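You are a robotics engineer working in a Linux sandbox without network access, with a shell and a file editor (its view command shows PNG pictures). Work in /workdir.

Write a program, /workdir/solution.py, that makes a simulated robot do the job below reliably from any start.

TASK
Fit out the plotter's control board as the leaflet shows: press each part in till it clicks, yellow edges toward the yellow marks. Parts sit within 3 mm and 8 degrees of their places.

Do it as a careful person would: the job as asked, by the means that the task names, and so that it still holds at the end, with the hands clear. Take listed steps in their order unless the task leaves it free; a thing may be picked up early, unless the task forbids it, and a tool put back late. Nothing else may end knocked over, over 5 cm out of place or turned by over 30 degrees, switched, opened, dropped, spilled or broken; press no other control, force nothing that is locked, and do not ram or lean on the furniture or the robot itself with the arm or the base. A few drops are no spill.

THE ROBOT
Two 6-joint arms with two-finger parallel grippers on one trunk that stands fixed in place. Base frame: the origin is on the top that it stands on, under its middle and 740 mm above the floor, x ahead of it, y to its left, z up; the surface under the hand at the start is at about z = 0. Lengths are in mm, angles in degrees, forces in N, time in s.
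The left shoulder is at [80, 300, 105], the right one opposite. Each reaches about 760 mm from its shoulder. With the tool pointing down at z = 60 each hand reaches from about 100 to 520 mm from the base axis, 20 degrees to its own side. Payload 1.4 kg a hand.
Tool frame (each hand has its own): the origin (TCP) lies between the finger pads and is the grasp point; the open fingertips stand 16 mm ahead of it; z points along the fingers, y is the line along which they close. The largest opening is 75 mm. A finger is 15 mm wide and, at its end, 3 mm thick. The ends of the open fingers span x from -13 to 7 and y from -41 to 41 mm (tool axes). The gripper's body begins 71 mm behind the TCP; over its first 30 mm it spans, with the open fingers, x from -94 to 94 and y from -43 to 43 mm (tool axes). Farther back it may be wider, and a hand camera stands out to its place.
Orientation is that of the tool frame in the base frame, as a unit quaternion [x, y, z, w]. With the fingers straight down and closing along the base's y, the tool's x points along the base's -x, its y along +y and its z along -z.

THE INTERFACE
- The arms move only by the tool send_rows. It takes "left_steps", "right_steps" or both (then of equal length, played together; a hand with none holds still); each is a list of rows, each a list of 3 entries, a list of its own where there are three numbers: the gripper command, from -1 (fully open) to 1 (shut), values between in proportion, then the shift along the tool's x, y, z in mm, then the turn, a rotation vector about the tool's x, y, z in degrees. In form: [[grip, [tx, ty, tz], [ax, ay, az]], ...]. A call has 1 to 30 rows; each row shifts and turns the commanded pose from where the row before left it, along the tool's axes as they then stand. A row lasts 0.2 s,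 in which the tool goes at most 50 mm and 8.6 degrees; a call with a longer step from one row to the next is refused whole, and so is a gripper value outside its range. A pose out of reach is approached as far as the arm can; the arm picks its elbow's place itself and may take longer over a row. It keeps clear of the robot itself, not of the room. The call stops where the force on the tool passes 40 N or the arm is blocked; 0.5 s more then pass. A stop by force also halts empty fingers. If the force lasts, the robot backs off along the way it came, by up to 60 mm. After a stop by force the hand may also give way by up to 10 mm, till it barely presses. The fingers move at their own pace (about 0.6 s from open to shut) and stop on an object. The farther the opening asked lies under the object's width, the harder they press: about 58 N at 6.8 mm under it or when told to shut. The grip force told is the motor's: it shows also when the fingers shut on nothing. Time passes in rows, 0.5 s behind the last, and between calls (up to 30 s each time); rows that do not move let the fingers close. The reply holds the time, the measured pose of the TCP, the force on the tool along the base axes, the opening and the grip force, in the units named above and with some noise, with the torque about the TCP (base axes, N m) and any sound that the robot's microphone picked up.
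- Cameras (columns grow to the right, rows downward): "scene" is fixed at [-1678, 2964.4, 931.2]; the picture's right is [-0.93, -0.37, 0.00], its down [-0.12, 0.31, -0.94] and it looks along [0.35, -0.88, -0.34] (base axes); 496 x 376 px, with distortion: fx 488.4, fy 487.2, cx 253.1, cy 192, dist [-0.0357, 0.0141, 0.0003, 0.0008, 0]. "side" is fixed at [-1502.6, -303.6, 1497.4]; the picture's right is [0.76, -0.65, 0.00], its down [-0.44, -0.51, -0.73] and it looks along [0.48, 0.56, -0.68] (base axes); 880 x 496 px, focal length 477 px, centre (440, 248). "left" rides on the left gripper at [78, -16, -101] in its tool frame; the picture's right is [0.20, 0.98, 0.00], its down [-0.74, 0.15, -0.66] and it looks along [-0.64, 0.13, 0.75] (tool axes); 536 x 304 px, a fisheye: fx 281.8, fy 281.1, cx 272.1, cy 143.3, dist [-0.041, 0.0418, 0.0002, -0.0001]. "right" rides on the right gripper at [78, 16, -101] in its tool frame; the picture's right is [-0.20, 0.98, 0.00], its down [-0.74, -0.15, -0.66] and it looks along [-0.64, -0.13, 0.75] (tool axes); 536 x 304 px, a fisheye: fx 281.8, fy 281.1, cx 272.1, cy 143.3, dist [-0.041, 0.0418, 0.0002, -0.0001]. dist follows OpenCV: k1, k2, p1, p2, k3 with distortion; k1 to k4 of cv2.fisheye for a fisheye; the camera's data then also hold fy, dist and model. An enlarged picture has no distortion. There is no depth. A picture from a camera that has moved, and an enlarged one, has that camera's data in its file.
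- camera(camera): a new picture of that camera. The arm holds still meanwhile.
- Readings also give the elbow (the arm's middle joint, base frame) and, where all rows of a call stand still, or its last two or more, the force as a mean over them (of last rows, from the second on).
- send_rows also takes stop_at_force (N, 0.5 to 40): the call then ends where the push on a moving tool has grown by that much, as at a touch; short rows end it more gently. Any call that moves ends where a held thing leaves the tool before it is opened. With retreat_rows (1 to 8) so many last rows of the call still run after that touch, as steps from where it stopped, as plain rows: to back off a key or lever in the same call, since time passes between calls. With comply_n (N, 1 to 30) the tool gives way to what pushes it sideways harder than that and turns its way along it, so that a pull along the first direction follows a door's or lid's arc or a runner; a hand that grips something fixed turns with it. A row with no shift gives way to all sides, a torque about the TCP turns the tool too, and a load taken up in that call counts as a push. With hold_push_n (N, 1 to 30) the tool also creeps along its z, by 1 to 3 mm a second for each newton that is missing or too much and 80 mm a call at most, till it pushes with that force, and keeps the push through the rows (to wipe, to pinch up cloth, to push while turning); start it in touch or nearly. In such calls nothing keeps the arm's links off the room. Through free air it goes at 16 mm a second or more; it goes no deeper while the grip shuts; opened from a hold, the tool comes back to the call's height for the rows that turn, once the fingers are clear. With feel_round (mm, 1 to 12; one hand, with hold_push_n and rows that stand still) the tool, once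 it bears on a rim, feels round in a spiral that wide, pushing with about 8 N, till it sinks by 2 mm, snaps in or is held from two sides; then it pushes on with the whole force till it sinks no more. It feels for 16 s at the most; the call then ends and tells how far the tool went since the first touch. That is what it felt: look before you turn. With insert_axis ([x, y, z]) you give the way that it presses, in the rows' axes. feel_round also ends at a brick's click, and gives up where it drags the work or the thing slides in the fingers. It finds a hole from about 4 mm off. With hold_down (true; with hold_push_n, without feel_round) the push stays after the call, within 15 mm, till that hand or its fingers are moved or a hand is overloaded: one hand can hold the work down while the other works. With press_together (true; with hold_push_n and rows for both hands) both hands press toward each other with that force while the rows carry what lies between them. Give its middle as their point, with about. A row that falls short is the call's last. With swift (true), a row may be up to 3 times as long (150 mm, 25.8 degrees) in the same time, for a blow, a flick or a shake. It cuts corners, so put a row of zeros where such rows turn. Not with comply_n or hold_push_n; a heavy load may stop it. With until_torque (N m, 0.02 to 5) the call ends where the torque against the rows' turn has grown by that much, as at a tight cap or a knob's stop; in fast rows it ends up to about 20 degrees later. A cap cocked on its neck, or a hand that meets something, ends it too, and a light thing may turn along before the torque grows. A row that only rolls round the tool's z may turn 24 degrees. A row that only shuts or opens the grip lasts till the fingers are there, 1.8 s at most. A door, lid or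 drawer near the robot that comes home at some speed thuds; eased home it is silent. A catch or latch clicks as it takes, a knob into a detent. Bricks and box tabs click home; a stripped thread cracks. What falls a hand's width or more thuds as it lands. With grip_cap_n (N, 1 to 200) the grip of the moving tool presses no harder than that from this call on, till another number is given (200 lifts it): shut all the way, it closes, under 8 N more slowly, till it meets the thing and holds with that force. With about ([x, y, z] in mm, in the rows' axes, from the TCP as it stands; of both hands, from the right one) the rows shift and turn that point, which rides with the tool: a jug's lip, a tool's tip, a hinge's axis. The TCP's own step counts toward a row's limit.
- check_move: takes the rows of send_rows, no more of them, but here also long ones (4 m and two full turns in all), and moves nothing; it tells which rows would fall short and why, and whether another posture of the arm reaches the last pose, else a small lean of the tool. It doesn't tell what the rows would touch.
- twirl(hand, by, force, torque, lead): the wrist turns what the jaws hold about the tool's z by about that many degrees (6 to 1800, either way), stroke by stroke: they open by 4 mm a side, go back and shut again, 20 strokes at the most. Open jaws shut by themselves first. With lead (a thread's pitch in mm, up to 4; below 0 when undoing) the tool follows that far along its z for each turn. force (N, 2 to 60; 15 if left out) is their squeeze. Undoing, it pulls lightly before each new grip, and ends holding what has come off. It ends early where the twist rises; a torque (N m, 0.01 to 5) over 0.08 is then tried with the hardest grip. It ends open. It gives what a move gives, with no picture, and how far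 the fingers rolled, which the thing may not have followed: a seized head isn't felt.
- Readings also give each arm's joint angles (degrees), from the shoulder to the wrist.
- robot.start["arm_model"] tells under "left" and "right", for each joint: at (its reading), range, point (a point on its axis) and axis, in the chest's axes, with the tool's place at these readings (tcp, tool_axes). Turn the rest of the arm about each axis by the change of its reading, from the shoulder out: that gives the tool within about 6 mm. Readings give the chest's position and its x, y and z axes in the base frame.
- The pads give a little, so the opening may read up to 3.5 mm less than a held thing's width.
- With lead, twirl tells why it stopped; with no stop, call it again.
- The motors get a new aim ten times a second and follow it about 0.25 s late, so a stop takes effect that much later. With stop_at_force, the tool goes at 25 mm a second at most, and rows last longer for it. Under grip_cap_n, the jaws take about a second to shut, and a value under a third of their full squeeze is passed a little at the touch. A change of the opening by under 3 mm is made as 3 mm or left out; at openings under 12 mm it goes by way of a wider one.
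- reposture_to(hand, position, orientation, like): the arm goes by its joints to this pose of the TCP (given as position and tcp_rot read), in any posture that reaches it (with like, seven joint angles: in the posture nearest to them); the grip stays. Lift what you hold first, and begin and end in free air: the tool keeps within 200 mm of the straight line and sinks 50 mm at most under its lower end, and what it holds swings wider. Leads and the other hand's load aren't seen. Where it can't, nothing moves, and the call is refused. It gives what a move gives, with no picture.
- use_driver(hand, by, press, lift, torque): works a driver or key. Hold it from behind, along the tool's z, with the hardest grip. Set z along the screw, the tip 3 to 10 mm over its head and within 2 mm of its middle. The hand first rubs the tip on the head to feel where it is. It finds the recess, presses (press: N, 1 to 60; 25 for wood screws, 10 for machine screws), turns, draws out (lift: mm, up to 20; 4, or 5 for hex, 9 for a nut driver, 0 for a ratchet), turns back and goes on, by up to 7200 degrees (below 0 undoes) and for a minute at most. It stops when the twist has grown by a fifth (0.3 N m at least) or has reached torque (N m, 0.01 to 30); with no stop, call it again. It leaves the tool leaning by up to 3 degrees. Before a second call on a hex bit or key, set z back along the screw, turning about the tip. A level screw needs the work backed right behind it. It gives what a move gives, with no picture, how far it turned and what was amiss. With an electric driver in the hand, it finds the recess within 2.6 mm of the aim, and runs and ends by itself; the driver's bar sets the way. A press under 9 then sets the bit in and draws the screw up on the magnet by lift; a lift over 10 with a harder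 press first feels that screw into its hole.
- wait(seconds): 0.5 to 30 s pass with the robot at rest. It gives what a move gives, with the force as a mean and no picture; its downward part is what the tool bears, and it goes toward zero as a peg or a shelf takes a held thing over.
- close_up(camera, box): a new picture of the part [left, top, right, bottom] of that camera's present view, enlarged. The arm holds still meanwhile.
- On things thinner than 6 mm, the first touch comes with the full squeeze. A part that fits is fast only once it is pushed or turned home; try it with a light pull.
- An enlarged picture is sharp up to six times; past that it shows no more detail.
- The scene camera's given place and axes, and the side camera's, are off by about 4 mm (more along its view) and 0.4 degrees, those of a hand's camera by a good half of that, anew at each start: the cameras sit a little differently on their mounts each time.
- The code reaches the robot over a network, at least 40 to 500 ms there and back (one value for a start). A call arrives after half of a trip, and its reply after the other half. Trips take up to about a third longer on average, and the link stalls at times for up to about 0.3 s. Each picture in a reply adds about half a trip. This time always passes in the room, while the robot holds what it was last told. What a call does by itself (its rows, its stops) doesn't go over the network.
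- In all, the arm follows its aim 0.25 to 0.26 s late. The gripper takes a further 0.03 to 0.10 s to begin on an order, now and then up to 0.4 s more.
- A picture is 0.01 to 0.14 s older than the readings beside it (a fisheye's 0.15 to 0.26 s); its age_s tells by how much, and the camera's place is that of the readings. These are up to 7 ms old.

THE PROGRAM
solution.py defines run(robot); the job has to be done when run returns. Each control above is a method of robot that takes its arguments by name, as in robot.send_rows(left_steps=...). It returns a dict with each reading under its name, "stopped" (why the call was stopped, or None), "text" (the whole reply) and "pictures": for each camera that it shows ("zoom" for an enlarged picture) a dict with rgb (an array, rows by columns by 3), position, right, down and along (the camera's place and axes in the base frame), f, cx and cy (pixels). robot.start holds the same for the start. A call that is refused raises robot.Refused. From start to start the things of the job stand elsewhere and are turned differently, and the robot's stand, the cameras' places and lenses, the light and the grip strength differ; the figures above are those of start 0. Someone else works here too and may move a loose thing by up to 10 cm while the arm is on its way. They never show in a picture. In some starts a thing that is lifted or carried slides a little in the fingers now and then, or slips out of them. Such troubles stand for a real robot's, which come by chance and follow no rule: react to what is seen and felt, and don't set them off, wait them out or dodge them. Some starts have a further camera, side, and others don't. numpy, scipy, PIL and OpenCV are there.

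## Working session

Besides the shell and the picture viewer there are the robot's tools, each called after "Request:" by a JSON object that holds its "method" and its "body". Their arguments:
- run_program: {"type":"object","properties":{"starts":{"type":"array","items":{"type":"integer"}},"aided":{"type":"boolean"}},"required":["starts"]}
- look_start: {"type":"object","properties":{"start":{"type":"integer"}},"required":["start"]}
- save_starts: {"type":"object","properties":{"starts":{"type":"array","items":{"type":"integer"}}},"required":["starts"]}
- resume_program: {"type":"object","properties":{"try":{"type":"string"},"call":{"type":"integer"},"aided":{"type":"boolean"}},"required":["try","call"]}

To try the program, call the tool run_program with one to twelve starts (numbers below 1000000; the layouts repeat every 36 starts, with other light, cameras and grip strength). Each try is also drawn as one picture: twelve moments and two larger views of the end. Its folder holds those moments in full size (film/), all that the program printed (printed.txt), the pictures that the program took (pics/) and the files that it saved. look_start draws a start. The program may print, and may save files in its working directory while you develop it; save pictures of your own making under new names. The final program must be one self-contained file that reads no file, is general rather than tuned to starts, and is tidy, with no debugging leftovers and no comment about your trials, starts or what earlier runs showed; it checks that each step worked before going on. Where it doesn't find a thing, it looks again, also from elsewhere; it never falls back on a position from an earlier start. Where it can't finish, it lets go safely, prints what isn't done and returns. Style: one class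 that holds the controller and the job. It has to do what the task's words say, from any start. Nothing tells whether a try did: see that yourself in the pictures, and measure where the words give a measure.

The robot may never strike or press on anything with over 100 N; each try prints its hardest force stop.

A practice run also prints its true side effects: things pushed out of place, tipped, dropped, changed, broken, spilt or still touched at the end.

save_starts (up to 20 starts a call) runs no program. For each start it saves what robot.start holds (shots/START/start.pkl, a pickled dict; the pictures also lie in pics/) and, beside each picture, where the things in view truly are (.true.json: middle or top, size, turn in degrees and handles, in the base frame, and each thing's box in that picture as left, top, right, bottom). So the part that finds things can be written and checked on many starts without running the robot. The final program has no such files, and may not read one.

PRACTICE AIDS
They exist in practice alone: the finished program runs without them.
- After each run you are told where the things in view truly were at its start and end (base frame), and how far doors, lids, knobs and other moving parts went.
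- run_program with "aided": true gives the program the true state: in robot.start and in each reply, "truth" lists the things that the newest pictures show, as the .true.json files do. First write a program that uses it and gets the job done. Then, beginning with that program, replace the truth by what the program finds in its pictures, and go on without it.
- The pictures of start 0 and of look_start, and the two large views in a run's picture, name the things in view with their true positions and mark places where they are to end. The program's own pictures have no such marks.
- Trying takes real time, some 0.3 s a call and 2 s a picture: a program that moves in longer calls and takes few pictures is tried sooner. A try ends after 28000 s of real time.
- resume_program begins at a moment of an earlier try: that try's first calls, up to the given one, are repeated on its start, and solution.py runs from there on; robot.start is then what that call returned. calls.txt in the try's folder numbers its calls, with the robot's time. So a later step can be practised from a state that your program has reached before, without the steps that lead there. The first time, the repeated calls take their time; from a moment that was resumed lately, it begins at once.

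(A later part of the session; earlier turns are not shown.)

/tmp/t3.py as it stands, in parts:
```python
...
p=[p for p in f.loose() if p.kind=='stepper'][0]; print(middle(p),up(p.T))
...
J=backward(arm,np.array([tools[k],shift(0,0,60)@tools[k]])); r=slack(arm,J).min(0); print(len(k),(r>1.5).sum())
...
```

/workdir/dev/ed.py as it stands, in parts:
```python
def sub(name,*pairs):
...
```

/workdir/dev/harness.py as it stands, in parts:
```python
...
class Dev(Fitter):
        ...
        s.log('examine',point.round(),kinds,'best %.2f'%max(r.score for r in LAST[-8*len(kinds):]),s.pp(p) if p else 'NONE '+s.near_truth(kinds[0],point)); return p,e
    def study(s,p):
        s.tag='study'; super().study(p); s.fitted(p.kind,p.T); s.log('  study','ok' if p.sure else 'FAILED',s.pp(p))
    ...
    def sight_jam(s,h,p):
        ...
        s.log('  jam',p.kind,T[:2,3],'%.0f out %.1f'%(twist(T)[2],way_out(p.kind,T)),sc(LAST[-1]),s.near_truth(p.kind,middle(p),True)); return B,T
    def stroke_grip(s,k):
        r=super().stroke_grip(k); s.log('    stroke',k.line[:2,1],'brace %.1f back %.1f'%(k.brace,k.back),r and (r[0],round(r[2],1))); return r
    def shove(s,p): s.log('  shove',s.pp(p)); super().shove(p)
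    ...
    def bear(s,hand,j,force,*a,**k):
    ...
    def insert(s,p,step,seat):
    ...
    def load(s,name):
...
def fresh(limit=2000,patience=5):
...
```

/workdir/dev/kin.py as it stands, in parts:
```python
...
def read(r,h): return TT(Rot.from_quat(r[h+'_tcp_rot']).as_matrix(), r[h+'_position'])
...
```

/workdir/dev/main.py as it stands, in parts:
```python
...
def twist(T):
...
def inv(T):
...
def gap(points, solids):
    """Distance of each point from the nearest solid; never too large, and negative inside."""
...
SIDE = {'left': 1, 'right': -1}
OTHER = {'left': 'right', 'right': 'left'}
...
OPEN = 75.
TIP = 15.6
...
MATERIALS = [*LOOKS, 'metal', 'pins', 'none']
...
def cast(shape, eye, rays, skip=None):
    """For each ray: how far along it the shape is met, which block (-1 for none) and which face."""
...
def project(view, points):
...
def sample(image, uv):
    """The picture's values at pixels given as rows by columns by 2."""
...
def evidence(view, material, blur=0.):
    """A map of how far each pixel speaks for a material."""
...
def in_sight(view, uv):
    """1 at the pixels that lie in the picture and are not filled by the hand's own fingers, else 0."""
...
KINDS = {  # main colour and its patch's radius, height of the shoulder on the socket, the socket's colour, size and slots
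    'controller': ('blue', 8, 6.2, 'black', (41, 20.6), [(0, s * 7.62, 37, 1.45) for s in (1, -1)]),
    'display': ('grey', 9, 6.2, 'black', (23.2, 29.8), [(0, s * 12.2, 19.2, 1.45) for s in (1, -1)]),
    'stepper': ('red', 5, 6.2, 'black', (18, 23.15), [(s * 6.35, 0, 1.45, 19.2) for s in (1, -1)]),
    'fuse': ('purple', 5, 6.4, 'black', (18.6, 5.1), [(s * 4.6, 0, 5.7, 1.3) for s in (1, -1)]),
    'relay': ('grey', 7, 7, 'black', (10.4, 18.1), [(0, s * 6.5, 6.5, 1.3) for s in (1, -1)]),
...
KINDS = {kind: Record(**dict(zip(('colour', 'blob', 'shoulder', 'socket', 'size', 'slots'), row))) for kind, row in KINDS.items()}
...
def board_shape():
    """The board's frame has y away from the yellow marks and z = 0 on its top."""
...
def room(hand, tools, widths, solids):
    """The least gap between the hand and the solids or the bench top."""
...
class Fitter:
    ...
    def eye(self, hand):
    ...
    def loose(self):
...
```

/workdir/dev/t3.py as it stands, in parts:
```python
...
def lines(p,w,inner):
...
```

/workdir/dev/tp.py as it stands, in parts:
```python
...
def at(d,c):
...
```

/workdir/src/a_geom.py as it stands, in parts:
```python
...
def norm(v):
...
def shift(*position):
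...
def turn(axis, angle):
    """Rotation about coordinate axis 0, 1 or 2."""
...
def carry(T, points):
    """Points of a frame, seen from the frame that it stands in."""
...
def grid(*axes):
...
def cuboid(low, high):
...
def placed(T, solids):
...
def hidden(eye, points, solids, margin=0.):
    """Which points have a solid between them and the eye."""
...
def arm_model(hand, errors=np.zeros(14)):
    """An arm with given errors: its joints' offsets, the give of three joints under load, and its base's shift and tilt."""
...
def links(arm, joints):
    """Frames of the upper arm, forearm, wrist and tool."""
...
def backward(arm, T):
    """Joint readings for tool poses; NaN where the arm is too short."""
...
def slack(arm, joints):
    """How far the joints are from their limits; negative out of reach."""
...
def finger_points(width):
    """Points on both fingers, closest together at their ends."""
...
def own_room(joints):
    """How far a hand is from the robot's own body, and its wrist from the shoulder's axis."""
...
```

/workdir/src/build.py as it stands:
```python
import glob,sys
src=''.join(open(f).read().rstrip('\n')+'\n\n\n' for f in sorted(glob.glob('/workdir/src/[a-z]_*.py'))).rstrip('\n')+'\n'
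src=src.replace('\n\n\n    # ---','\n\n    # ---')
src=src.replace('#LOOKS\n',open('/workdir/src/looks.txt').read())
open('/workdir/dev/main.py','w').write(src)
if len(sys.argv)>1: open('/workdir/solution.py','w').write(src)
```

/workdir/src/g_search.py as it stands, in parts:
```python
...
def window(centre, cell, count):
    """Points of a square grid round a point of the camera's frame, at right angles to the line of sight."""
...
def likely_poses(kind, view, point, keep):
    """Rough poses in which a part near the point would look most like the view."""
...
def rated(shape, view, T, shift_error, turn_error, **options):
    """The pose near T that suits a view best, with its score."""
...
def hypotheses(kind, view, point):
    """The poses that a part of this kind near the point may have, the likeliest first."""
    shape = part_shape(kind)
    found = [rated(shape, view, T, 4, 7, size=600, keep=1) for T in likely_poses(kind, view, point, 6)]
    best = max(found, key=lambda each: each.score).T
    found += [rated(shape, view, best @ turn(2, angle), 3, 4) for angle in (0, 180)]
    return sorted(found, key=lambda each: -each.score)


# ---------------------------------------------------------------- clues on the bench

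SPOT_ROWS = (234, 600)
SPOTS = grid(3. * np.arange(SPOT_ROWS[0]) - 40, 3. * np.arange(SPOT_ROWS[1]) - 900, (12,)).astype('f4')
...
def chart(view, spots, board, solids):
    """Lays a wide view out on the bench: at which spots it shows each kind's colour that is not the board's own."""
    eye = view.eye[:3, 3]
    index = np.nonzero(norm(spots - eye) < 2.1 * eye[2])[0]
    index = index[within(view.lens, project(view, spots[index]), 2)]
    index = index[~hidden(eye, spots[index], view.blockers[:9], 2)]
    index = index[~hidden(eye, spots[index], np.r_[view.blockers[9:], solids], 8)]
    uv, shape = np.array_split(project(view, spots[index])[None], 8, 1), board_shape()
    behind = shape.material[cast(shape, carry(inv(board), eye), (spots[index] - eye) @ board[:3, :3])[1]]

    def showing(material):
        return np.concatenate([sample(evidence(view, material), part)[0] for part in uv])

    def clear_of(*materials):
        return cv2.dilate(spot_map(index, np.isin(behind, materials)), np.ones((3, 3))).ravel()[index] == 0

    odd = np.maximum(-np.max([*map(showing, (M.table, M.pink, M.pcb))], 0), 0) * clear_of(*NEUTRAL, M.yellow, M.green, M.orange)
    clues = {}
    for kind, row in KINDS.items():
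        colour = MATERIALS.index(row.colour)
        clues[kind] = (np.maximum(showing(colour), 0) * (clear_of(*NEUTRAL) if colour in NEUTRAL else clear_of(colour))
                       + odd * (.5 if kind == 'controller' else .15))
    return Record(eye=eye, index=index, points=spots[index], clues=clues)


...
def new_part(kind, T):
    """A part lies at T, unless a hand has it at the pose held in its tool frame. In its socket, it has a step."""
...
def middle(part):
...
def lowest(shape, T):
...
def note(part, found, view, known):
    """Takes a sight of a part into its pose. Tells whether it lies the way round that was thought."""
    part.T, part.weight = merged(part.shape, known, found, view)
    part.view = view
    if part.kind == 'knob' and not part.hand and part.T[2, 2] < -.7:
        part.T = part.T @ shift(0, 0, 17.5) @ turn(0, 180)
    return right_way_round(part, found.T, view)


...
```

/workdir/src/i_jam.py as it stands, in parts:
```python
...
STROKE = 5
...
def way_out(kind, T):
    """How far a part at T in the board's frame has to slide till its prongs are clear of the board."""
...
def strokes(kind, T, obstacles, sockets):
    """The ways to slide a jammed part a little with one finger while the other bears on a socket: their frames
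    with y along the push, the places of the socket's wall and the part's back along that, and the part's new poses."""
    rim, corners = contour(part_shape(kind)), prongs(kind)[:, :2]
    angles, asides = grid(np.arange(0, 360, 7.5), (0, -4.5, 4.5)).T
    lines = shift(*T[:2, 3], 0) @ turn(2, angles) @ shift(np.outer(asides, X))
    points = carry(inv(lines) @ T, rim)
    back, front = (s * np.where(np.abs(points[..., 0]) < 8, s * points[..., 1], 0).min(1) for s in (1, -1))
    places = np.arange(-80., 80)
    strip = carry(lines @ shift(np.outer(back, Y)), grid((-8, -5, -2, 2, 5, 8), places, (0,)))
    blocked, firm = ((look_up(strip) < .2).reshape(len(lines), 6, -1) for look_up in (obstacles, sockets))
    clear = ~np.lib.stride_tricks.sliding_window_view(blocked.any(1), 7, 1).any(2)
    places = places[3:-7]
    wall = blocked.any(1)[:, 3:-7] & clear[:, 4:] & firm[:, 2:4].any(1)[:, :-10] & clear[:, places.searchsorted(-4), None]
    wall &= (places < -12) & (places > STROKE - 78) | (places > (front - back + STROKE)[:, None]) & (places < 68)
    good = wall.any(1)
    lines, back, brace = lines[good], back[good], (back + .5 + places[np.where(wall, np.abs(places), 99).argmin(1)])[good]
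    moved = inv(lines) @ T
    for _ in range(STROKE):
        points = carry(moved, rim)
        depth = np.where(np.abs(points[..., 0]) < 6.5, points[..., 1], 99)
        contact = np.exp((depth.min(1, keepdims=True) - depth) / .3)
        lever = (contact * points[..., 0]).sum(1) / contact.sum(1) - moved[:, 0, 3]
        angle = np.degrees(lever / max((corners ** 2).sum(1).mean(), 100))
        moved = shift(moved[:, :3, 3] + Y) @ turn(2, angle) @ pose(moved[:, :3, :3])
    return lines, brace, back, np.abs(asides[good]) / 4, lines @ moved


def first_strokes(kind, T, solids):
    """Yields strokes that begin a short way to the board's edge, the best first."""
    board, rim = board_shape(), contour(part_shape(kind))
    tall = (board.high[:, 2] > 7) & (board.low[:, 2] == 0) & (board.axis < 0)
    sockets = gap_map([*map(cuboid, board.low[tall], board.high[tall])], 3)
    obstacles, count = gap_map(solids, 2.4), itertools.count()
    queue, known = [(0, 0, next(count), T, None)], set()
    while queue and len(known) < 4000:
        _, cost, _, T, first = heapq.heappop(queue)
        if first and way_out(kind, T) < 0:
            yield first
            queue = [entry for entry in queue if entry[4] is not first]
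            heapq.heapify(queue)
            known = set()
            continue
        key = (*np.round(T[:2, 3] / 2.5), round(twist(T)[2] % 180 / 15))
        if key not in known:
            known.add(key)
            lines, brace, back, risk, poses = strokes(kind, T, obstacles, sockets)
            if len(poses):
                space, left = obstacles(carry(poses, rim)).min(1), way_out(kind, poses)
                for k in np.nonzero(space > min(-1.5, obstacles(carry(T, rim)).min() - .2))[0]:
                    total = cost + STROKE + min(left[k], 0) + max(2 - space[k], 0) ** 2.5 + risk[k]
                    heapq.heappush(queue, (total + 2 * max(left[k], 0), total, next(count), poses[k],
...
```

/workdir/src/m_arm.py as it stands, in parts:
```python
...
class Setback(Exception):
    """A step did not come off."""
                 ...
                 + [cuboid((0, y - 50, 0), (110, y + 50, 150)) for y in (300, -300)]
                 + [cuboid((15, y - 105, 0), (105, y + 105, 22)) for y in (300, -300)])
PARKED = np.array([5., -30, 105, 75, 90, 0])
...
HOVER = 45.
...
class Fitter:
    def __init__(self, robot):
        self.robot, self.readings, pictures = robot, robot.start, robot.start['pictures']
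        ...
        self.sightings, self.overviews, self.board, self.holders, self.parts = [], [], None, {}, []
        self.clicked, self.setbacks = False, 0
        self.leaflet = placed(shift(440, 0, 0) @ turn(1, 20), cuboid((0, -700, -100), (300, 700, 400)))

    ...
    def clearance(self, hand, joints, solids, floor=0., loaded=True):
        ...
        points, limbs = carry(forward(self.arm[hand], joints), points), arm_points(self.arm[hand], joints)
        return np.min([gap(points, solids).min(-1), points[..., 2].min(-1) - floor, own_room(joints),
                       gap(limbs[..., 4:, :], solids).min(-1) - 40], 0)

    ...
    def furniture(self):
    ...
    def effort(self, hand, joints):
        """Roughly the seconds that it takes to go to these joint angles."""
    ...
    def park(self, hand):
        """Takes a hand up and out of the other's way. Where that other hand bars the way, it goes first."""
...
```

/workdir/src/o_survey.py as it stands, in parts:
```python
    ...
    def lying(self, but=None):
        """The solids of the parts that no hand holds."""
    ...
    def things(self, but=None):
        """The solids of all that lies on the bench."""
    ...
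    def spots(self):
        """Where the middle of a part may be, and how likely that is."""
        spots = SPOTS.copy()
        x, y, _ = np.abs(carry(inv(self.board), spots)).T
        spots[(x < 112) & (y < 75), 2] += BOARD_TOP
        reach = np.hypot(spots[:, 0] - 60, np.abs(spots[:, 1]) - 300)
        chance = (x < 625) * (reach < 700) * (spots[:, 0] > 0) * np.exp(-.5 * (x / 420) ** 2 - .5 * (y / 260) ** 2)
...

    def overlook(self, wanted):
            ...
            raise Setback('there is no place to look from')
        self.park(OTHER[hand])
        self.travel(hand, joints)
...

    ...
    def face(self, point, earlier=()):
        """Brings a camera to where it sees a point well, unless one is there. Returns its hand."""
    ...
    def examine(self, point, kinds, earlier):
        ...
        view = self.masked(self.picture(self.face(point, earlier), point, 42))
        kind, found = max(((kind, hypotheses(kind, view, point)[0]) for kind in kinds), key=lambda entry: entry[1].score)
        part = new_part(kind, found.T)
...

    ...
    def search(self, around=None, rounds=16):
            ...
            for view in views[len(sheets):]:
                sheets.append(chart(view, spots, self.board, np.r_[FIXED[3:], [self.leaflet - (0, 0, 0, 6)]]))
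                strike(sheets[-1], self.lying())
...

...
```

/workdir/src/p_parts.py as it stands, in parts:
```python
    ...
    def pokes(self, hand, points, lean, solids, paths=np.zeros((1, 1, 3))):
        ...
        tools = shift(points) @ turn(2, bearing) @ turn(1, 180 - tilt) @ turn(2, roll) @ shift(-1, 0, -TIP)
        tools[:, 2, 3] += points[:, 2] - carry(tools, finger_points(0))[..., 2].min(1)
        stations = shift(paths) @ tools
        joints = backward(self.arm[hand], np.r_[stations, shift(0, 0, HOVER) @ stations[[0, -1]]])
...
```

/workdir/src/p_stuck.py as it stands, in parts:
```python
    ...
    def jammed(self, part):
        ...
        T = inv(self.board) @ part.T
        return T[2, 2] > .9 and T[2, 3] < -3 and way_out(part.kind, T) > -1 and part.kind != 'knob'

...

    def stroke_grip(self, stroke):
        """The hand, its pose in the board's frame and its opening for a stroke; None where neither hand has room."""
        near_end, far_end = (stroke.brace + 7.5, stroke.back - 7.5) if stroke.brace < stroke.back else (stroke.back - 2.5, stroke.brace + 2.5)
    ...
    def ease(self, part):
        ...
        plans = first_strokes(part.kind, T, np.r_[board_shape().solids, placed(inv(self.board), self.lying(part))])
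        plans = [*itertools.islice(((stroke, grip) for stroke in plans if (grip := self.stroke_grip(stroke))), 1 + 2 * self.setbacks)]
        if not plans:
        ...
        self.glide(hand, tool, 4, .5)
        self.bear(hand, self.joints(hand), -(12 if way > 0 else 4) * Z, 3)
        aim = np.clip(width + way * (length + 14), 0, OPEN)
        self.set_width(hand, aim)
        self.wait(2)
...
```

```bash
cd /workdir; cat >> /tmp/t3.py <<'E'
print('---')
arm0=arm_model('left')
for i in np.argsort(-tot)[:6]:
    upper,_,wrist,tool=links(arm0,J[0,i]); m=carry(tool,HAND_BALLS[:,:3])[:,None]
    a=norm(m-BODY_BALLS[:,:3])-BODY_BALLS[:,3]-HAND_BALLS[:,3:]; b=norm(m-carry(upper,ARM_BALLS[:,:3]))-ARM_BALLS[:,3]-HAND_BALLS[:,3:]
    print(np.unravel_index(a.argmin(),a.shape),a.min().round(),b.min().round(),(norm(carry(inv(arm0.base)@wrist,74*X)[:2])-50).round(),tool[:3,3].round())
E
python3 /tmp/t3.py; grep -h "robot's body" runs/0*/log.txt | cut -c1-200 | head -5; grep -l "robot's body" runs/0*/log.txt; python3 - <<'E'
import json,glob
import numpy as np
P=[]
for f in glob.glob('/workdir/shots/*/pics/*.true.json')+glob.glob('/workdir/shots/*/*.true.json'):
    d=json.load(open(f)); d=d if isinstance(d,list) else d.get('things',d)
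    for t in d:
        if any(k in t['name'] for k in('module','fuse','relay','plug','knob')) and 'socket' not in t['name']: P.append((f.split('/')[3],t['name'],*t.get('centre',t.get('middle',[0,0,0]))))
P=sorted(set(P),key=lambda p:p[2]); print(len(P),len({p[0] for p in P})); print(P[:12])
E
```

```text
[30.7 84.8 16. ] [-0.  0. -1.]
915 500
307
down -0.87 own -5 [ 18.  22. 303.  17. 248.] limb 12 [138. -20. 153.  38. 117. -98.]
down -0.87 own -6 [ 17.  23. 302.  17. 247.] limb 14 [138. -21. 153.  39. 116. -99.]
down -0.87 own -4 [ -6.  51. 279.  13. 224.] limb 51 [ 66. -18. 153.  38.  57. 102.]
down -0.87 own -4 [ -6.  51. 279.  12. 224.] limb 51 [ 66. -18. 153.  37.  57. 102.]
down -0.87 own -5 [ -6.  51. 279.  11. 224.] limb 50 [ 67. -18. 153.  37.  57. 102.]
down -0.87 own -6 [ 16.  23. 301.  16. 246.] limb 14 [138. -20. 153.  39. 116. -99.]
down -0.87 own -5 [ -7.  52. 278.  15. 223.] limb 52 [ 67. -19. 153.  38.  57. 103.]
down -0.87 own -7 [ 16.  24. 301.  16. 246.] limb 14 [137. -20. 153.  38. 116. -99.]
---
(np.int64(0), np.int64(4)) -5.0 47.0 109.0 [-3. 93. 28.]
(np.int64(0), np.int64(4)) -6.0 46.0 110.0 [-2. 92. 31.]
(np.int64(1), np.int64(4)) -4.0 50.0 113.0 [20. 78. 38.]
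(np.int64(1), np.int64(4)) -4.0 50.0 113.0 [19. 78. 37.]
(np.int64(1), np.int64(4)) -5.0 51.0 113.0 [19. 78. 36.]
(np.int64(0), np.int64(4)) -6.0 47.0 110.0 [-1. 91. 30.]
[1512 c1139 v287]   >> right hand out of reach, approached as far as the arm can: row 29 (row 29: the arm would meet the robot's body; short by 16.0 mm and 4.0 degrees)
[1521 c1142 v287]   >> right hand out of reach, approached as far as the arm can: row 1 (row 1: the arm would meet the robot's body; short by 15.0 mm and 4.0 degrees)
[1524 c1145 v287]   >> right hand out of reach, approached as far as the arm can: row 1 (row 1: the arm would meet the robot's body; short by 13.0 mm and 3.0 degrees)
[1528 c1148 v287]   >> right hand out of reach, approached as far as the arm can: row 1 (row 1: the arm would meet the robot's body; short by 13.0 mm and 3.0 degrees)
[1548 c1156 v288]   >> right hand out of reach, approached as far as the arm can: row 1 (row 1: the arm would meet the robot's body; short by 11.0 mm and 1.0 degrees)
runs/036_start12/log.txt
runs/036_start9/log.txt
runs/040_start12/log.txt
runs/040_start13/log.txt
197 20
[('7', 'stepper driver module', 23.0, 83.0, 13.0), ('11', 'stepper driver module', 107.0, 77.0, 13.0), ('19', 'power plug', 120.0, -87.0, 6.0), ('19', 'motor plug', 149.0, -213.0, 7.0), ('13', 'controller module', 152.0, 469.0, 9.0), ('2', 'controller module', 156.0, -64.0, 9.0), ('11', 'menu knob', 160.0, -123.0, 9.0), ('1', 'relay', 164.0, -177.0, 8.0), ('14', 'display module', 165.0, 10.0, 8.0), ('6', 'stepper driver module', 167.0, 344.0, 13.0), ('9', 'menu knob', 174.0, -489.0, 9.0), ('19', 'relay', 179.0, -45.0, 8.0)]
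```

```bash
cd /workdir; cat dev/ed.py; cp -r src /tmp/src_041; cd dev; python3 - <<'E'
from ed import sub
# knob
sub('g_search.py',"""    found = [rated(shape, view, T, 4, 7, size=600, keep=1) for T in likely_poses(kind, view, point, 6)]
""","""    poses = [T @ shift(0, 0, 17.5) @ turn(0, 180) if kind == 'knob' and T[2, 2] < 0 else T for T in likely_poses(kind, view, point, 6)]
    found = [rated(shape, view, T, 4, 7, size=600, keep=1) for T in poses]
""","""    part.view = view
    if part.kind == 'knob' and not part.hand and part.T[2, 2] < -.7:
        part.T = part.T @ shift(0, 0, 17.5) @ turn(0, 180)
""","""    part.view = Record(**{**vars(view), 'cache': {}})
""","""    behind = shape.material[cast(shape, carry(inv(board), eye), (spots[index] - eye) @ board[:3, :3])[1]]
""","""    rays = np.array_split((spots[index] - eye) @ board[:3, :3], 20)
    behind = np.concatenate([shape.material[cast(shape, carry(inv(board), eye), part)[1]] for part in rays])
""","""    return Record(eye=eye, index=index, points=spots[index], clues=clues)
""","""    view.cache.clear()
    return Record(eye=eye, index=index, points=spots[index], clues=clues)
""","""                       + odd * (.5 if kind == 'controller' else .15))
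""","""                       + odd * (.5 if kind == 'controller' else .15)).astype('f4')
""","""# ---------------------------------------------------------------- clues on the bench
""",'''def densest(kind, view, point):
    """The place beside a point round which a view has the most of a kind's colour."""
    points = carry(view.eye, window(carry(inv(view.eye), point), 1, 70))
    uv = project(view, points)
    image = sample(evidence(view, MATERIALS.index(KINDS[kind].colour)), uv).clip(0) * in_sight(view, uv)
    return points.reshape(-1, 3)[cv2.GaussianBlur(image, (0, 0), KINDS[kind].blob, borderType=cv2.BORDER_CONSTANT).argmax()]


# ---------------------------------------------------------------- clues on the bench
''')
sub('o_survey.py',("        kind, found = max(((kind, hypotheses(kind, view, point)[0])","    def study("),"""        eye, places = view.eye[:3, 3], {kind: densest(kind, view, point) for kind in kinds}
        for guesses in [(kind, point) for kind in kinds], [(kind, place) for kind, place in places.items() if norm(place - point) > 8]:
            fits = [(kind, hypotheses(kind, view, place)[0]) for kind, place in guesses]
            for kind, found in sorted(fits, key=lambda entry: -entry[1].score)[:1]:
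                part = new_part(kind, found.T)
                if (found.good and -8 < lowest(part.shape, part.T) < 36 and gap(middle(part), self.lying()) > 2
                        and not hidden(eye, middle(part)[None], self.furniture(), -4)[0]):
                    note(part, found, view, part)
                    self.parts.append(part)
                    return part, eye
        return None, eye

""","""        spots = SPOTS.copy()
""","""        spots = SPOTS.copy()
        for T in self.holders.values():
            spots[(np.abs(carry(inv(T), spots)[:, :2]) < (88, 60)).all(1), 2] += 10
""","""chart(view, spots, self.board,""","""chart(view, self.spots()[0], self.board,""")
sub('m_arm.py',"""                 + [cuboid((15, y - 105, 0), (105, y + 105, 22)) for y in (300, -300)])""",
"""                 + [cuboid((15, y - 105, 0), (105, y + 105, 22)) for y in (300, -300)] + [cuboid((-60, -52, 0), (45, 52, 15))])""",
"points[..., 2].min(-1) - floor, own_room(joints),","points[..., 2].min(-1) - floor, own_room(joints) + min(3 * self.setbacks, 20),",
"        self.clicked, self.setbacks = False, 0\n","        self.clicked, self.setbacks, self.strokes = False, 0, np.zeros((0, 4, 4))\n")
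sub('i_jam.py',"""    return lines, brace, back, np.abs(asides[good]) / 4, lines @ moved
""","""    slant = np.abs((inv(lines) @ T)[:, 0, :2]).min(1)
    return lines, brace, back, np.abs(asides[good]) / 4 + 12 * np.maximum(slant - .45, 0), lines @ moved


def likeness(lines, others):
    \"\"\"For each stroke, roughly how many of some others are the same.\"\"\"
    apart = lines[:, None] - others
    return np.exp(-.5 * (norm(apart[..., :2, 3]) / 2) ** 2 - .5 * (norm(apart[..., :2, 1]) / .2) ** 2).sum(1)
""","""def first_strokes(kind, T, solids):
    \"\"\"Yields strokes that begin a short way to the board's edge, the best first.\"\"\"""",
"""def first_strokes(kind, T, solids, tried):
    \"\"\"Yields strokes that begin a short way to the board's edge, the best first. Strokes that were tried count as longer.\"\"\"""",
"""                space, left = obstacles(carry(poses, rim)).min(1), way_out(kind, poses)
""","""                space, left, risk = obstacles(carry(poses, rim)).min(1), way_out(kind, poses), risk + 12 * likeness(lines, tried)
""")
sub('p_stuck.py',"way_out(part.kind, T) > -1 and","way_out(part.kind, T) > -1 - 3 * (self.setbacks % 2) and",
("    def stroke_grip(self","        self.park(OTHER[hand])"),'''    def stroke_grip(self, stroke, least):
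        """The hand, its pose in the board's frame and its opening for a stroke; None where no hand has the least room."""
        rolls, brace_play, back_play = grid((0, 180), (0, 2.5), (0, 2.5)).T
        way, inset = np.sign(stroke.back - stroke.brace), 7.5 if stroke.brace < stroke.back else 2.5
        ends = np.array([stroke.brace + inset + brace_play, stroke.back - inset - back_play])
        tools = stroke.line @ shift(np.outer(ends.mean(0), Y) + (TIP + .8) * Z) @ turn(2, rolls) @ turn(0, 180) @ shift(1.5 * X)
        widths, options = np.clip(way * (ends[1] - ends[0]), 0, OPEN), []
        for hand in SIDE:
            joints = backward(self.arm[hand], np.array([shift(0, 0, rise) @ self.board @ tools for rise in (0, HOVER)]))
            reach, space = slack(self.arm[hand], joints).min(0), room(hand, shift(2.5 * Z) @ self.board @ tools, widths, self.things())
            cost = 60 / reach - 15 * np.minimum(space, 3) + self.effort(hand, joints[1]) + (brace_play + back_play) / 2
            options += [(cost[k], hand, tools[k], widths[k]) for k in np.nonzero((reach > 2) & (space > least))[0]]
        return min(options, key=lambda option: option[0])[1:] if options else None

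    def next_stroke(self, part, T):
        """The best stroke that a hand has room for, with that hand's grip."""
        solids = np.r_[board_shape().solids, placed(inv(self.board), self.lying(part))]
        for count, stroke in enumerate(first_strokes(part.kind, T, solids, self.strokes)):
            self.strokes = np.r_[self.strokes, [stroke.line]]
            grip = self.stroke_grip(stroke, max(1.7 - .25 * count, -1.5))
            if grip:
                return stroke, *grip
        self.strokes = self.strokes[:0]
        raise Setback(f'the {part.kind} is jammed in the board')

    def ease(self, part):
        """Slides a jammed part a little toward the board's edge. It yields only slowly, to the fingers' steady force."""
        board, T = self.sight_jam(self.face(middle(part)), part)
        stroke, hand, tool, width = self.next_stroke(part, T)
        way, length = np.sign(stroke.back - stroke.brace), STROKE + 4 * (way_out(part.kind, stroke.end) < 3)
''',"""        self.bear(hand, self.joints(hand), -(12 if way > 0 else 4) * Z, 3)
        aim = np.clip(width + way * (length + 14), 0, OPEN)
""","""        if self.tool(hand)[2, 3] > tool[2, 3] + 4:
            raise Setback('the fingers do not get down beside the part')
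        self.bear(hand, self.joints(hand), -(12 if way > 0 else 4) * Z, 3)
        aim = np.clip(abs(stroke.back - stroke.brace) - 4.5 + way * (length + 5), 0, OPEN)
""")
E
cd ..; sed -i "s/    def stroke_grip(s,k):/    def stroke_grip(s,k,least):/; s/r=super().stroke_grip(k);/r=super().stroke_grip(k,least);/" dev/harness.py; python3 src/build.py; sed -n '/def examine/,/def study/p' src/o_survey.py; sed -n '/def next_stroke/,/def holder_of/p' src/p_stuck.py
```

```text
def sub(name,*pairs):
    s=open('/workdir/src/'+name).read()
    for a,b in zip(pairs[::2],pairs[1::2]):
        if isinstance(a,tuple):
            i=s.index(a[0]); j=s.index(a[1],i) if a[1] else len(s); s=s[:i]+b+s[j:]
        else:
            assert a in s,(name,a); s=s.replace(a,b)
    open('/workdir/src/'+name,'w').write(s)
    def examine(self, point, kinds, earlier):
        """Takes a close look at a clue. Returns the part that is there, if any, and where the camera was."""
        view = self.masked(self.picture(self.face(point, earlier), point, 42))
        eye, places = view.eye[:3, 3], {kind: densest(kind, view, point) for kind in kinds}
        for guesses in [(kind, point) for kind in kinds], [(kind, place) for kind, place in places.items() if norm(place - point) > 8]:
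            fits = [(kind, hypotheses(kind, view, place)[0]) for kind, place in guesses]
            for kind, found in sorted(fits, key=lambda entry: -entry[1].score)[:1]:
                part = new_part(kind, found.T)
                if (found.good and -8 < lowest(part.shape, part.T) < 36 and gap(middle(part), self.lying()) > 2
                        and not hidden(eye, middle(part)[None], self.furniture(), -4)[0]):
                    note(part, found, view, part)
                    self.parts.append(part)
                    return part, eye
        return None, eye

    def study(self, part):
    def next_stroke(self, part, T):
        """The best stroke that a hand has room for, with that hand's grip."""
        solids = np.r_[board_shape().solids, placed(inv(self.board), self.lying(part))]
        for count, stroke in enumerate(first_strokes(part.kind, T, solids, self.strokes)):
            self.strokes = np.r_[self.strokes, [stroke.line]]
            grip = self.stroke_grip(stroke, max(1.7 - .25 * count, -1.5))
            if grip:
                return stroke, *grip
        self.strokes = self.strokes[:0]
        raise Setback(f'the {part.kind} is jammed in the board')

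    def ease(self, part):
        """Slides a jammed part a little toward the board's edge. It yields only slowly, to the fingers' steady force."""
        board, T = self.sight_jam(self.face(middle(part)), part)
        stroke, hand, tool, width = self.next_stroke(part, T)
        way, length = np.sign(stroke.back - stroke.brace), STROKE + 4 * (way_out(part.kind, stroke.end) < 3)
        self.park(OTHER[hand])
        self.set_width(hand, width)
        self.travel(hand, backward(self.arm[hand], shift(0, 0, HOVER) @ board @ tool))
        self.glide(hand, shift(0, 0, 24) @ board @ tool)
        tool = self.sight_socket(hand, T)[1] @ tool
        self.glide(hand, shift(0, 0, 20) @ tool, 8, .5)
        self.glide(hand, tool, 4, .5)
        if self.tool(hand)[2, 3] > tool[2, 3] + 4:
            raise Setback('the fingers do not get down beside the part')
        self.bear(hand, self.joints(hand), -(12 if way > 0 else 4) * Z, 3)
        aim = np.clip(abs(stroke.back - stroke.brace) - 4.5 + way * (length + 5), 0, OPEN)
        self.set_width(hand, aim)
        self.wait(2)
        gaps = [self.width(hand)]
        while abs(gaps[-1] - gaps[0]) < length and abs(gaps[-1] - aim) > 2 and not self.readings['stopped']:
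            if len(gaps) > 4 and abs(gaps[-1] - gaps[-5]) < .3:
                break
            self.wait(30)
            gaps.append(self.width(hand))
        self.anchor(hand)
        self.set_width(hand, max(gaps[-1] - 6 * way, 0))
        part.T, part.sure = shift(abs(gaps[-1] - gaps[0]) * (self.board @ stroke.line)[:3, 1]) @ part.T, abs(gaps[-1] - aim) > 2
        self.lift(hand, HOVER)
        if abs(gaps[-1] - gaps[0]) < 1.5:
            raise Setback(f'the {part.kind} does not yield')
        self.setbacks = 0

    def holder_of(self, part):
```

```bash
cd /workdir; cat > /tmp/st4.py <<'E'
exec(open('/tmp/st.py').read().split("for r in rows:\n    if not")[0])
import os,pickle,time
from tp import *
d,c='10','c272'
r=next(r for r in rows if r.d==d and r.c==c); d='041_start'+r.d.strip('t'); c=int(r.c[1:])
sts=sorted(int(os.path.basename(p)[5:9]) for p in glob.glob(f'/workdir/runs/{d}/state*.pkl')); f=at(d,max(s for s in sts if s<=c))
p=min(f.loose(),key=lambda p:norm(middle(p)[:2]-(f.board@shift(*r.xy,0))[:2,3]))
T=shift(*r.xy,0)@turn(2,r.yaw); print(r.xy,r.yaw)
import main
_room=main.room; SP=[]
def room_(*a): x=_room(*a); SP.append(x); return x
main.room=room_
im=np.full((700,1000,3),255,'u1'); P=lambda q:(np.c_[500+4*q[:,0],350-4*q[:,1]]).astype('i4')
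b=board_shape()
for lo,hi in zip(b.low,b.high):
    if hi[2]>7 or lo[2]==-1.6: cv2.rectangle(im,tuple(P(lo[None])[0]),tuple(P(hi[None])[0]),(0,0,0))
for q in f.loose(): cv2.polylines(im,[cv2.convexHull(P(carry(inv(f.board)@q.T,q.shape.corners)))],True,(0,0,255))
cv2.imwrite('/tmp/a.png',im)
for n in range(4):
    p.T=f.board@T@shift(0,0,-KINDS[p.kind].shoulder)
    solids=np.r_[board_shape().solids,placed(inv(f.board),f.lying(p))]
    first=None
    for s in itertools.islice(first_strokes(p.kind,T,solids,f.strokes),5):
        g=f.stroke_grip(s,-9); first=first or s
        print(n,'%d/%.0f'%(np.degrees(np.arctan2(s.line[1,1],s.line[0,1])),s.brace-s.back),s.end[:2,3],twist(s.end)[2].round(),SP[-1],g and g[0])
    T=first.end
E
python3 /tmp/st4.py
```

```text
[  3.1 -15.1] 169.0
0 165/64 [ -1.7 -13.8] 171.0 [0.8 1.  0.8 1.  0.8 1.1 0.8 1.1] left
0 -165/-70 [ -1.7 -16.4] 173.0 [1.3 1.5 1.3 1.5 1.5 1.5 1.5 1.5] right
0 -7/-64 [  8.1 -15.8] 173.0 [2.6 2.8 2.6 3.3 2.6 2.8 2.6 3.3] left
0 -14/36 [  7.9 -16.4] 172.0 [2.2 2.9 2.2 3.3 2.4 2.5 2.4 3.3] left
0 -7/-18 [  8.1 -15.8] 166.0 [2.5 3.2 2.5 3.1 2.4 3.3 2.4 2.9] left
1 157/64 [ -6.3 -11.9] 169.0 [ 0.6  0.   0.6  0.   0.7 -0.1  0.7 -0.1] left
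1 -52/60 [  1.3 -17.8] -179.0 [1.8 1.8 2.  3.3 1.9 1.9 2.1 2.9] left
1 -14/42 [  3.1 -15.1] 173.0 [2.2 2.7 2.2 3.3 2.3 2.3 2.4 3.3] left
1 -82/52 [ -1.1 -18.8] -169.0 [0.5 0.8 0.5 0.8 0.5 0.9 0.5 0.9] left
1 -59/-52 [  0.8 -18.1] -174.0 [2.  2.  2.  3.  2.3 2.7 2.3 3.3] left
2 -82/54 [ -5.7 -16.8] -177.0 [0.6 0.9 0.6 0.9 0.7 1.  0.7 1. ] left
2 -75/-50 [ -5.1 -16.7] -169.0 [2.5 1.9 2.5 1.9 2.  1.8 2.  1.8] left
2 -105/-50 [ -7.6 -16.7] 171.0 [ 0.   0.   0.   0.  -0.1 -0.7 -0.1 -0.7] left
2 -59/-50 [ -3.8 -16.2] -178.0 [2.  1.2 2.2 1.2 2.  1.2 2.  1.2] left
2 165/52 [-11.2 -10.6] 165.0 [ 0.4  0.   0.4  0.   0.5 -0.   0.5 -0. ] left
3 172/52 [-10.7 -16.2] -177.0 [0.5 0.8 0.5 0.8 0.4 0.7 0.4 0.7] left
3 -7/44 [ -0.7 -17.5] -178.0 [1.9 3.  1.9 3.1 2.2 2.8 2.2 3.3] left
3 -7/-54 [ -0.7 -17.5] 173.0 [1.9 0.1 1.9 0.1 1.9 0.2 1.9 0.2] left
3 52/54 [ -2.7 -12.9] 168.0 [1.8 1.9 1.8 3.3 1.9 1.9 1.9 3.3] left
3 67/50 [ -3.8 -12.2] 161.0 [1.9 2.4 1.9 3.3 1.9 2.  1.9 3.3] left
```

View /tmp/a.png

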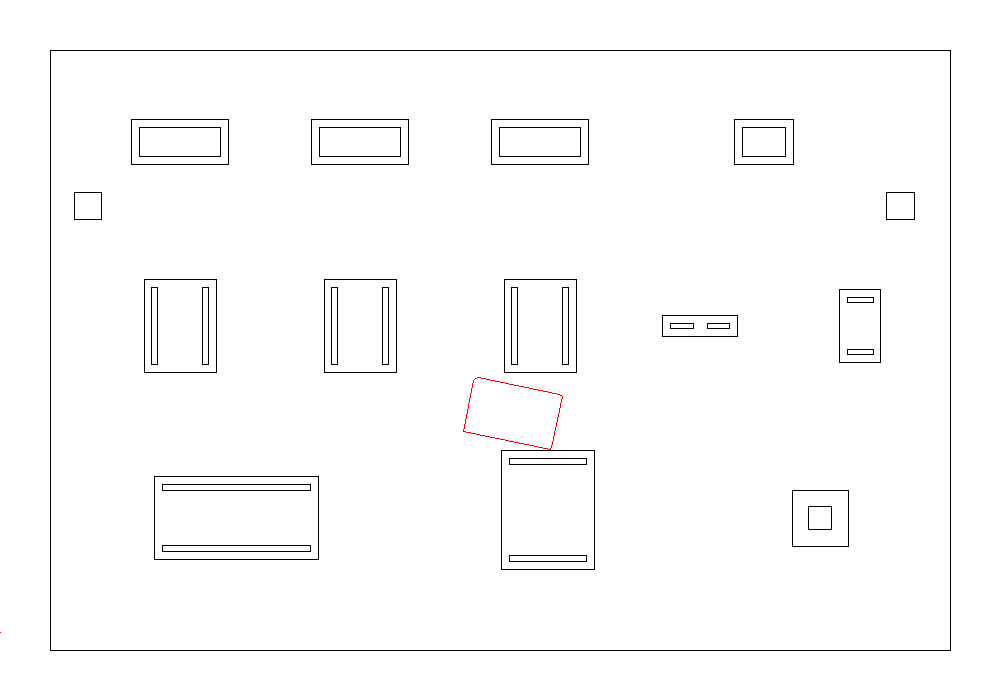

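```bash
cd /workdir/dev; python3 - <<'E'
from ed import sub
sub('i_jam.py',("    good = wall.any(1)","    moved = inv(lines) @ T"),"""    brace = back + .5 + places[np.where(wall, np.abs(places), 99).argmin(1)]
    fingers = lines @ shift(np.array([[brace + 5, brace + 7.5], [back - 5, back - 7.5]])[..., None] * Y)
    space = np.max([obstacles(carry(fingers, grid(s * np.linspace(-10.4, 8.3, 5), (-2.2, 2.2), (0,)))).min(-1).max(1).min(0)
                    for s in (1, -1)], 0)
    slant = np.abs((inv(lines) @ T)[:, 0, :2]).min(1)
    risk = np.abs(asides) / 4 + 12 * np.maximum(slant - .45, 0) + 2.5 * np.maximum(1.2 - space, 0) ** 2
    lines, brace, back, risk = (values[wall.any(1)] for values in (lines, brace, back, risk))
""","""    slant = np.abs((inv(lines) @ T)[:, 0, :2]).min(1)
    return lines, brace, back, np.abs(asides[good]) / 4 + 12 * np.maximum(slant - .45, 0), lines @ moved
""","""    return lines, brace, back, risk, lines @ moved
""","""the places of the socket's wall and the part's back along that, and the part's new poses.""","""the places of the socket's wall and the part's back along that, their risks and the new poses.""")
sub('p_stuck.py',"def stroke_grip(self, stroke, least):","def stroke_grip(self, stroke):","None where no hand has the least room","None where neither hand has room","(space > least)","(space > -1.5)",
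"""        for count, stroke in enumerate(first_strokes(part.kind, T, solids, self.strokes)):""","""        for stroke in first_strokes(part.kind, T, solids, self.strokes):""","self.stroke_grip(stroke, max(1.7 - .25 * count, -1.5))","self.stroke_grip(stroke)")
sub('p_parts.py',"        tools[:, 2, 3] += points[:, 2] - carry(tools, finger_points(0))[..., 2].min(1)\n","        tools[:, 2, 3] = points[:, 2] - (tools[:, 2, :3] @ finger_points(0).T).min(1)\n")
E
cd ..; sed -i "s/    def stroke_grip(s,k,least):/    def stroke_grip(s,k):/; s/r=super().stroke_grip(k,least);/r=super().stroke_grip(k);/" dev/harness.py; python3 src/build.py; python3 /tmp/st3.py
```

```text
041_start3 211 10.0 5:-30/-42 2:-22/-46 1s
041_start3 185 16.1 9:7/-70 5:-30/-42 1:-30/-48 1s
041_start10 272 65.0 65:165/64 68:157/64 61:-82/54 62:172/52 57:-105/-54 53:-97/-60 48:-97/-66 43:-82/-68 38:-120/-22 33:-67/-28 28:-112/-34 24:-67/-36 19:-112/-42 14:-75/-46 10:-112/-50 5:-75/-56 0:-105/-62 9s
041_start5 113 54.8 52:52/46 50:165/66 49:165/60 44:59/-16 41:120/42 37:112/-16 32:112/-20 27:97/-66 22:97/-72 18:112/-36 13:112/-40 9:112/-46 4:112/-52 0:82/-50 8s
041_start2 338 29.7 25:-157/-38 20:-165/-44 15:-165/-50 10:-165/-54 5:-165/-60 0:172/-18 2s
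041_start2 864 26.6 22:-112/-42 17:-75/-46 12:-105/-52 8:-67/-56 3:-112/-12 -1:-82/-66 2s
041_start7 109 14.8 12:157/-36 10:157/-42 7:37/-22 2:90/-48 1s
```

```bash
cd /workdir; cat > solution.py <<'E'
import sys; sys.path.insert(0,'/workdir/dev')
from harness import *
run=fresh(limit=6600,patience=12)
E
(nohup sh -c 'while true; do echo $(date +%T) $(free -m | sed -n 2p); sleep 60; done' > /tmp/mem.log 2>&1 &)
```

```text
(no output)
```

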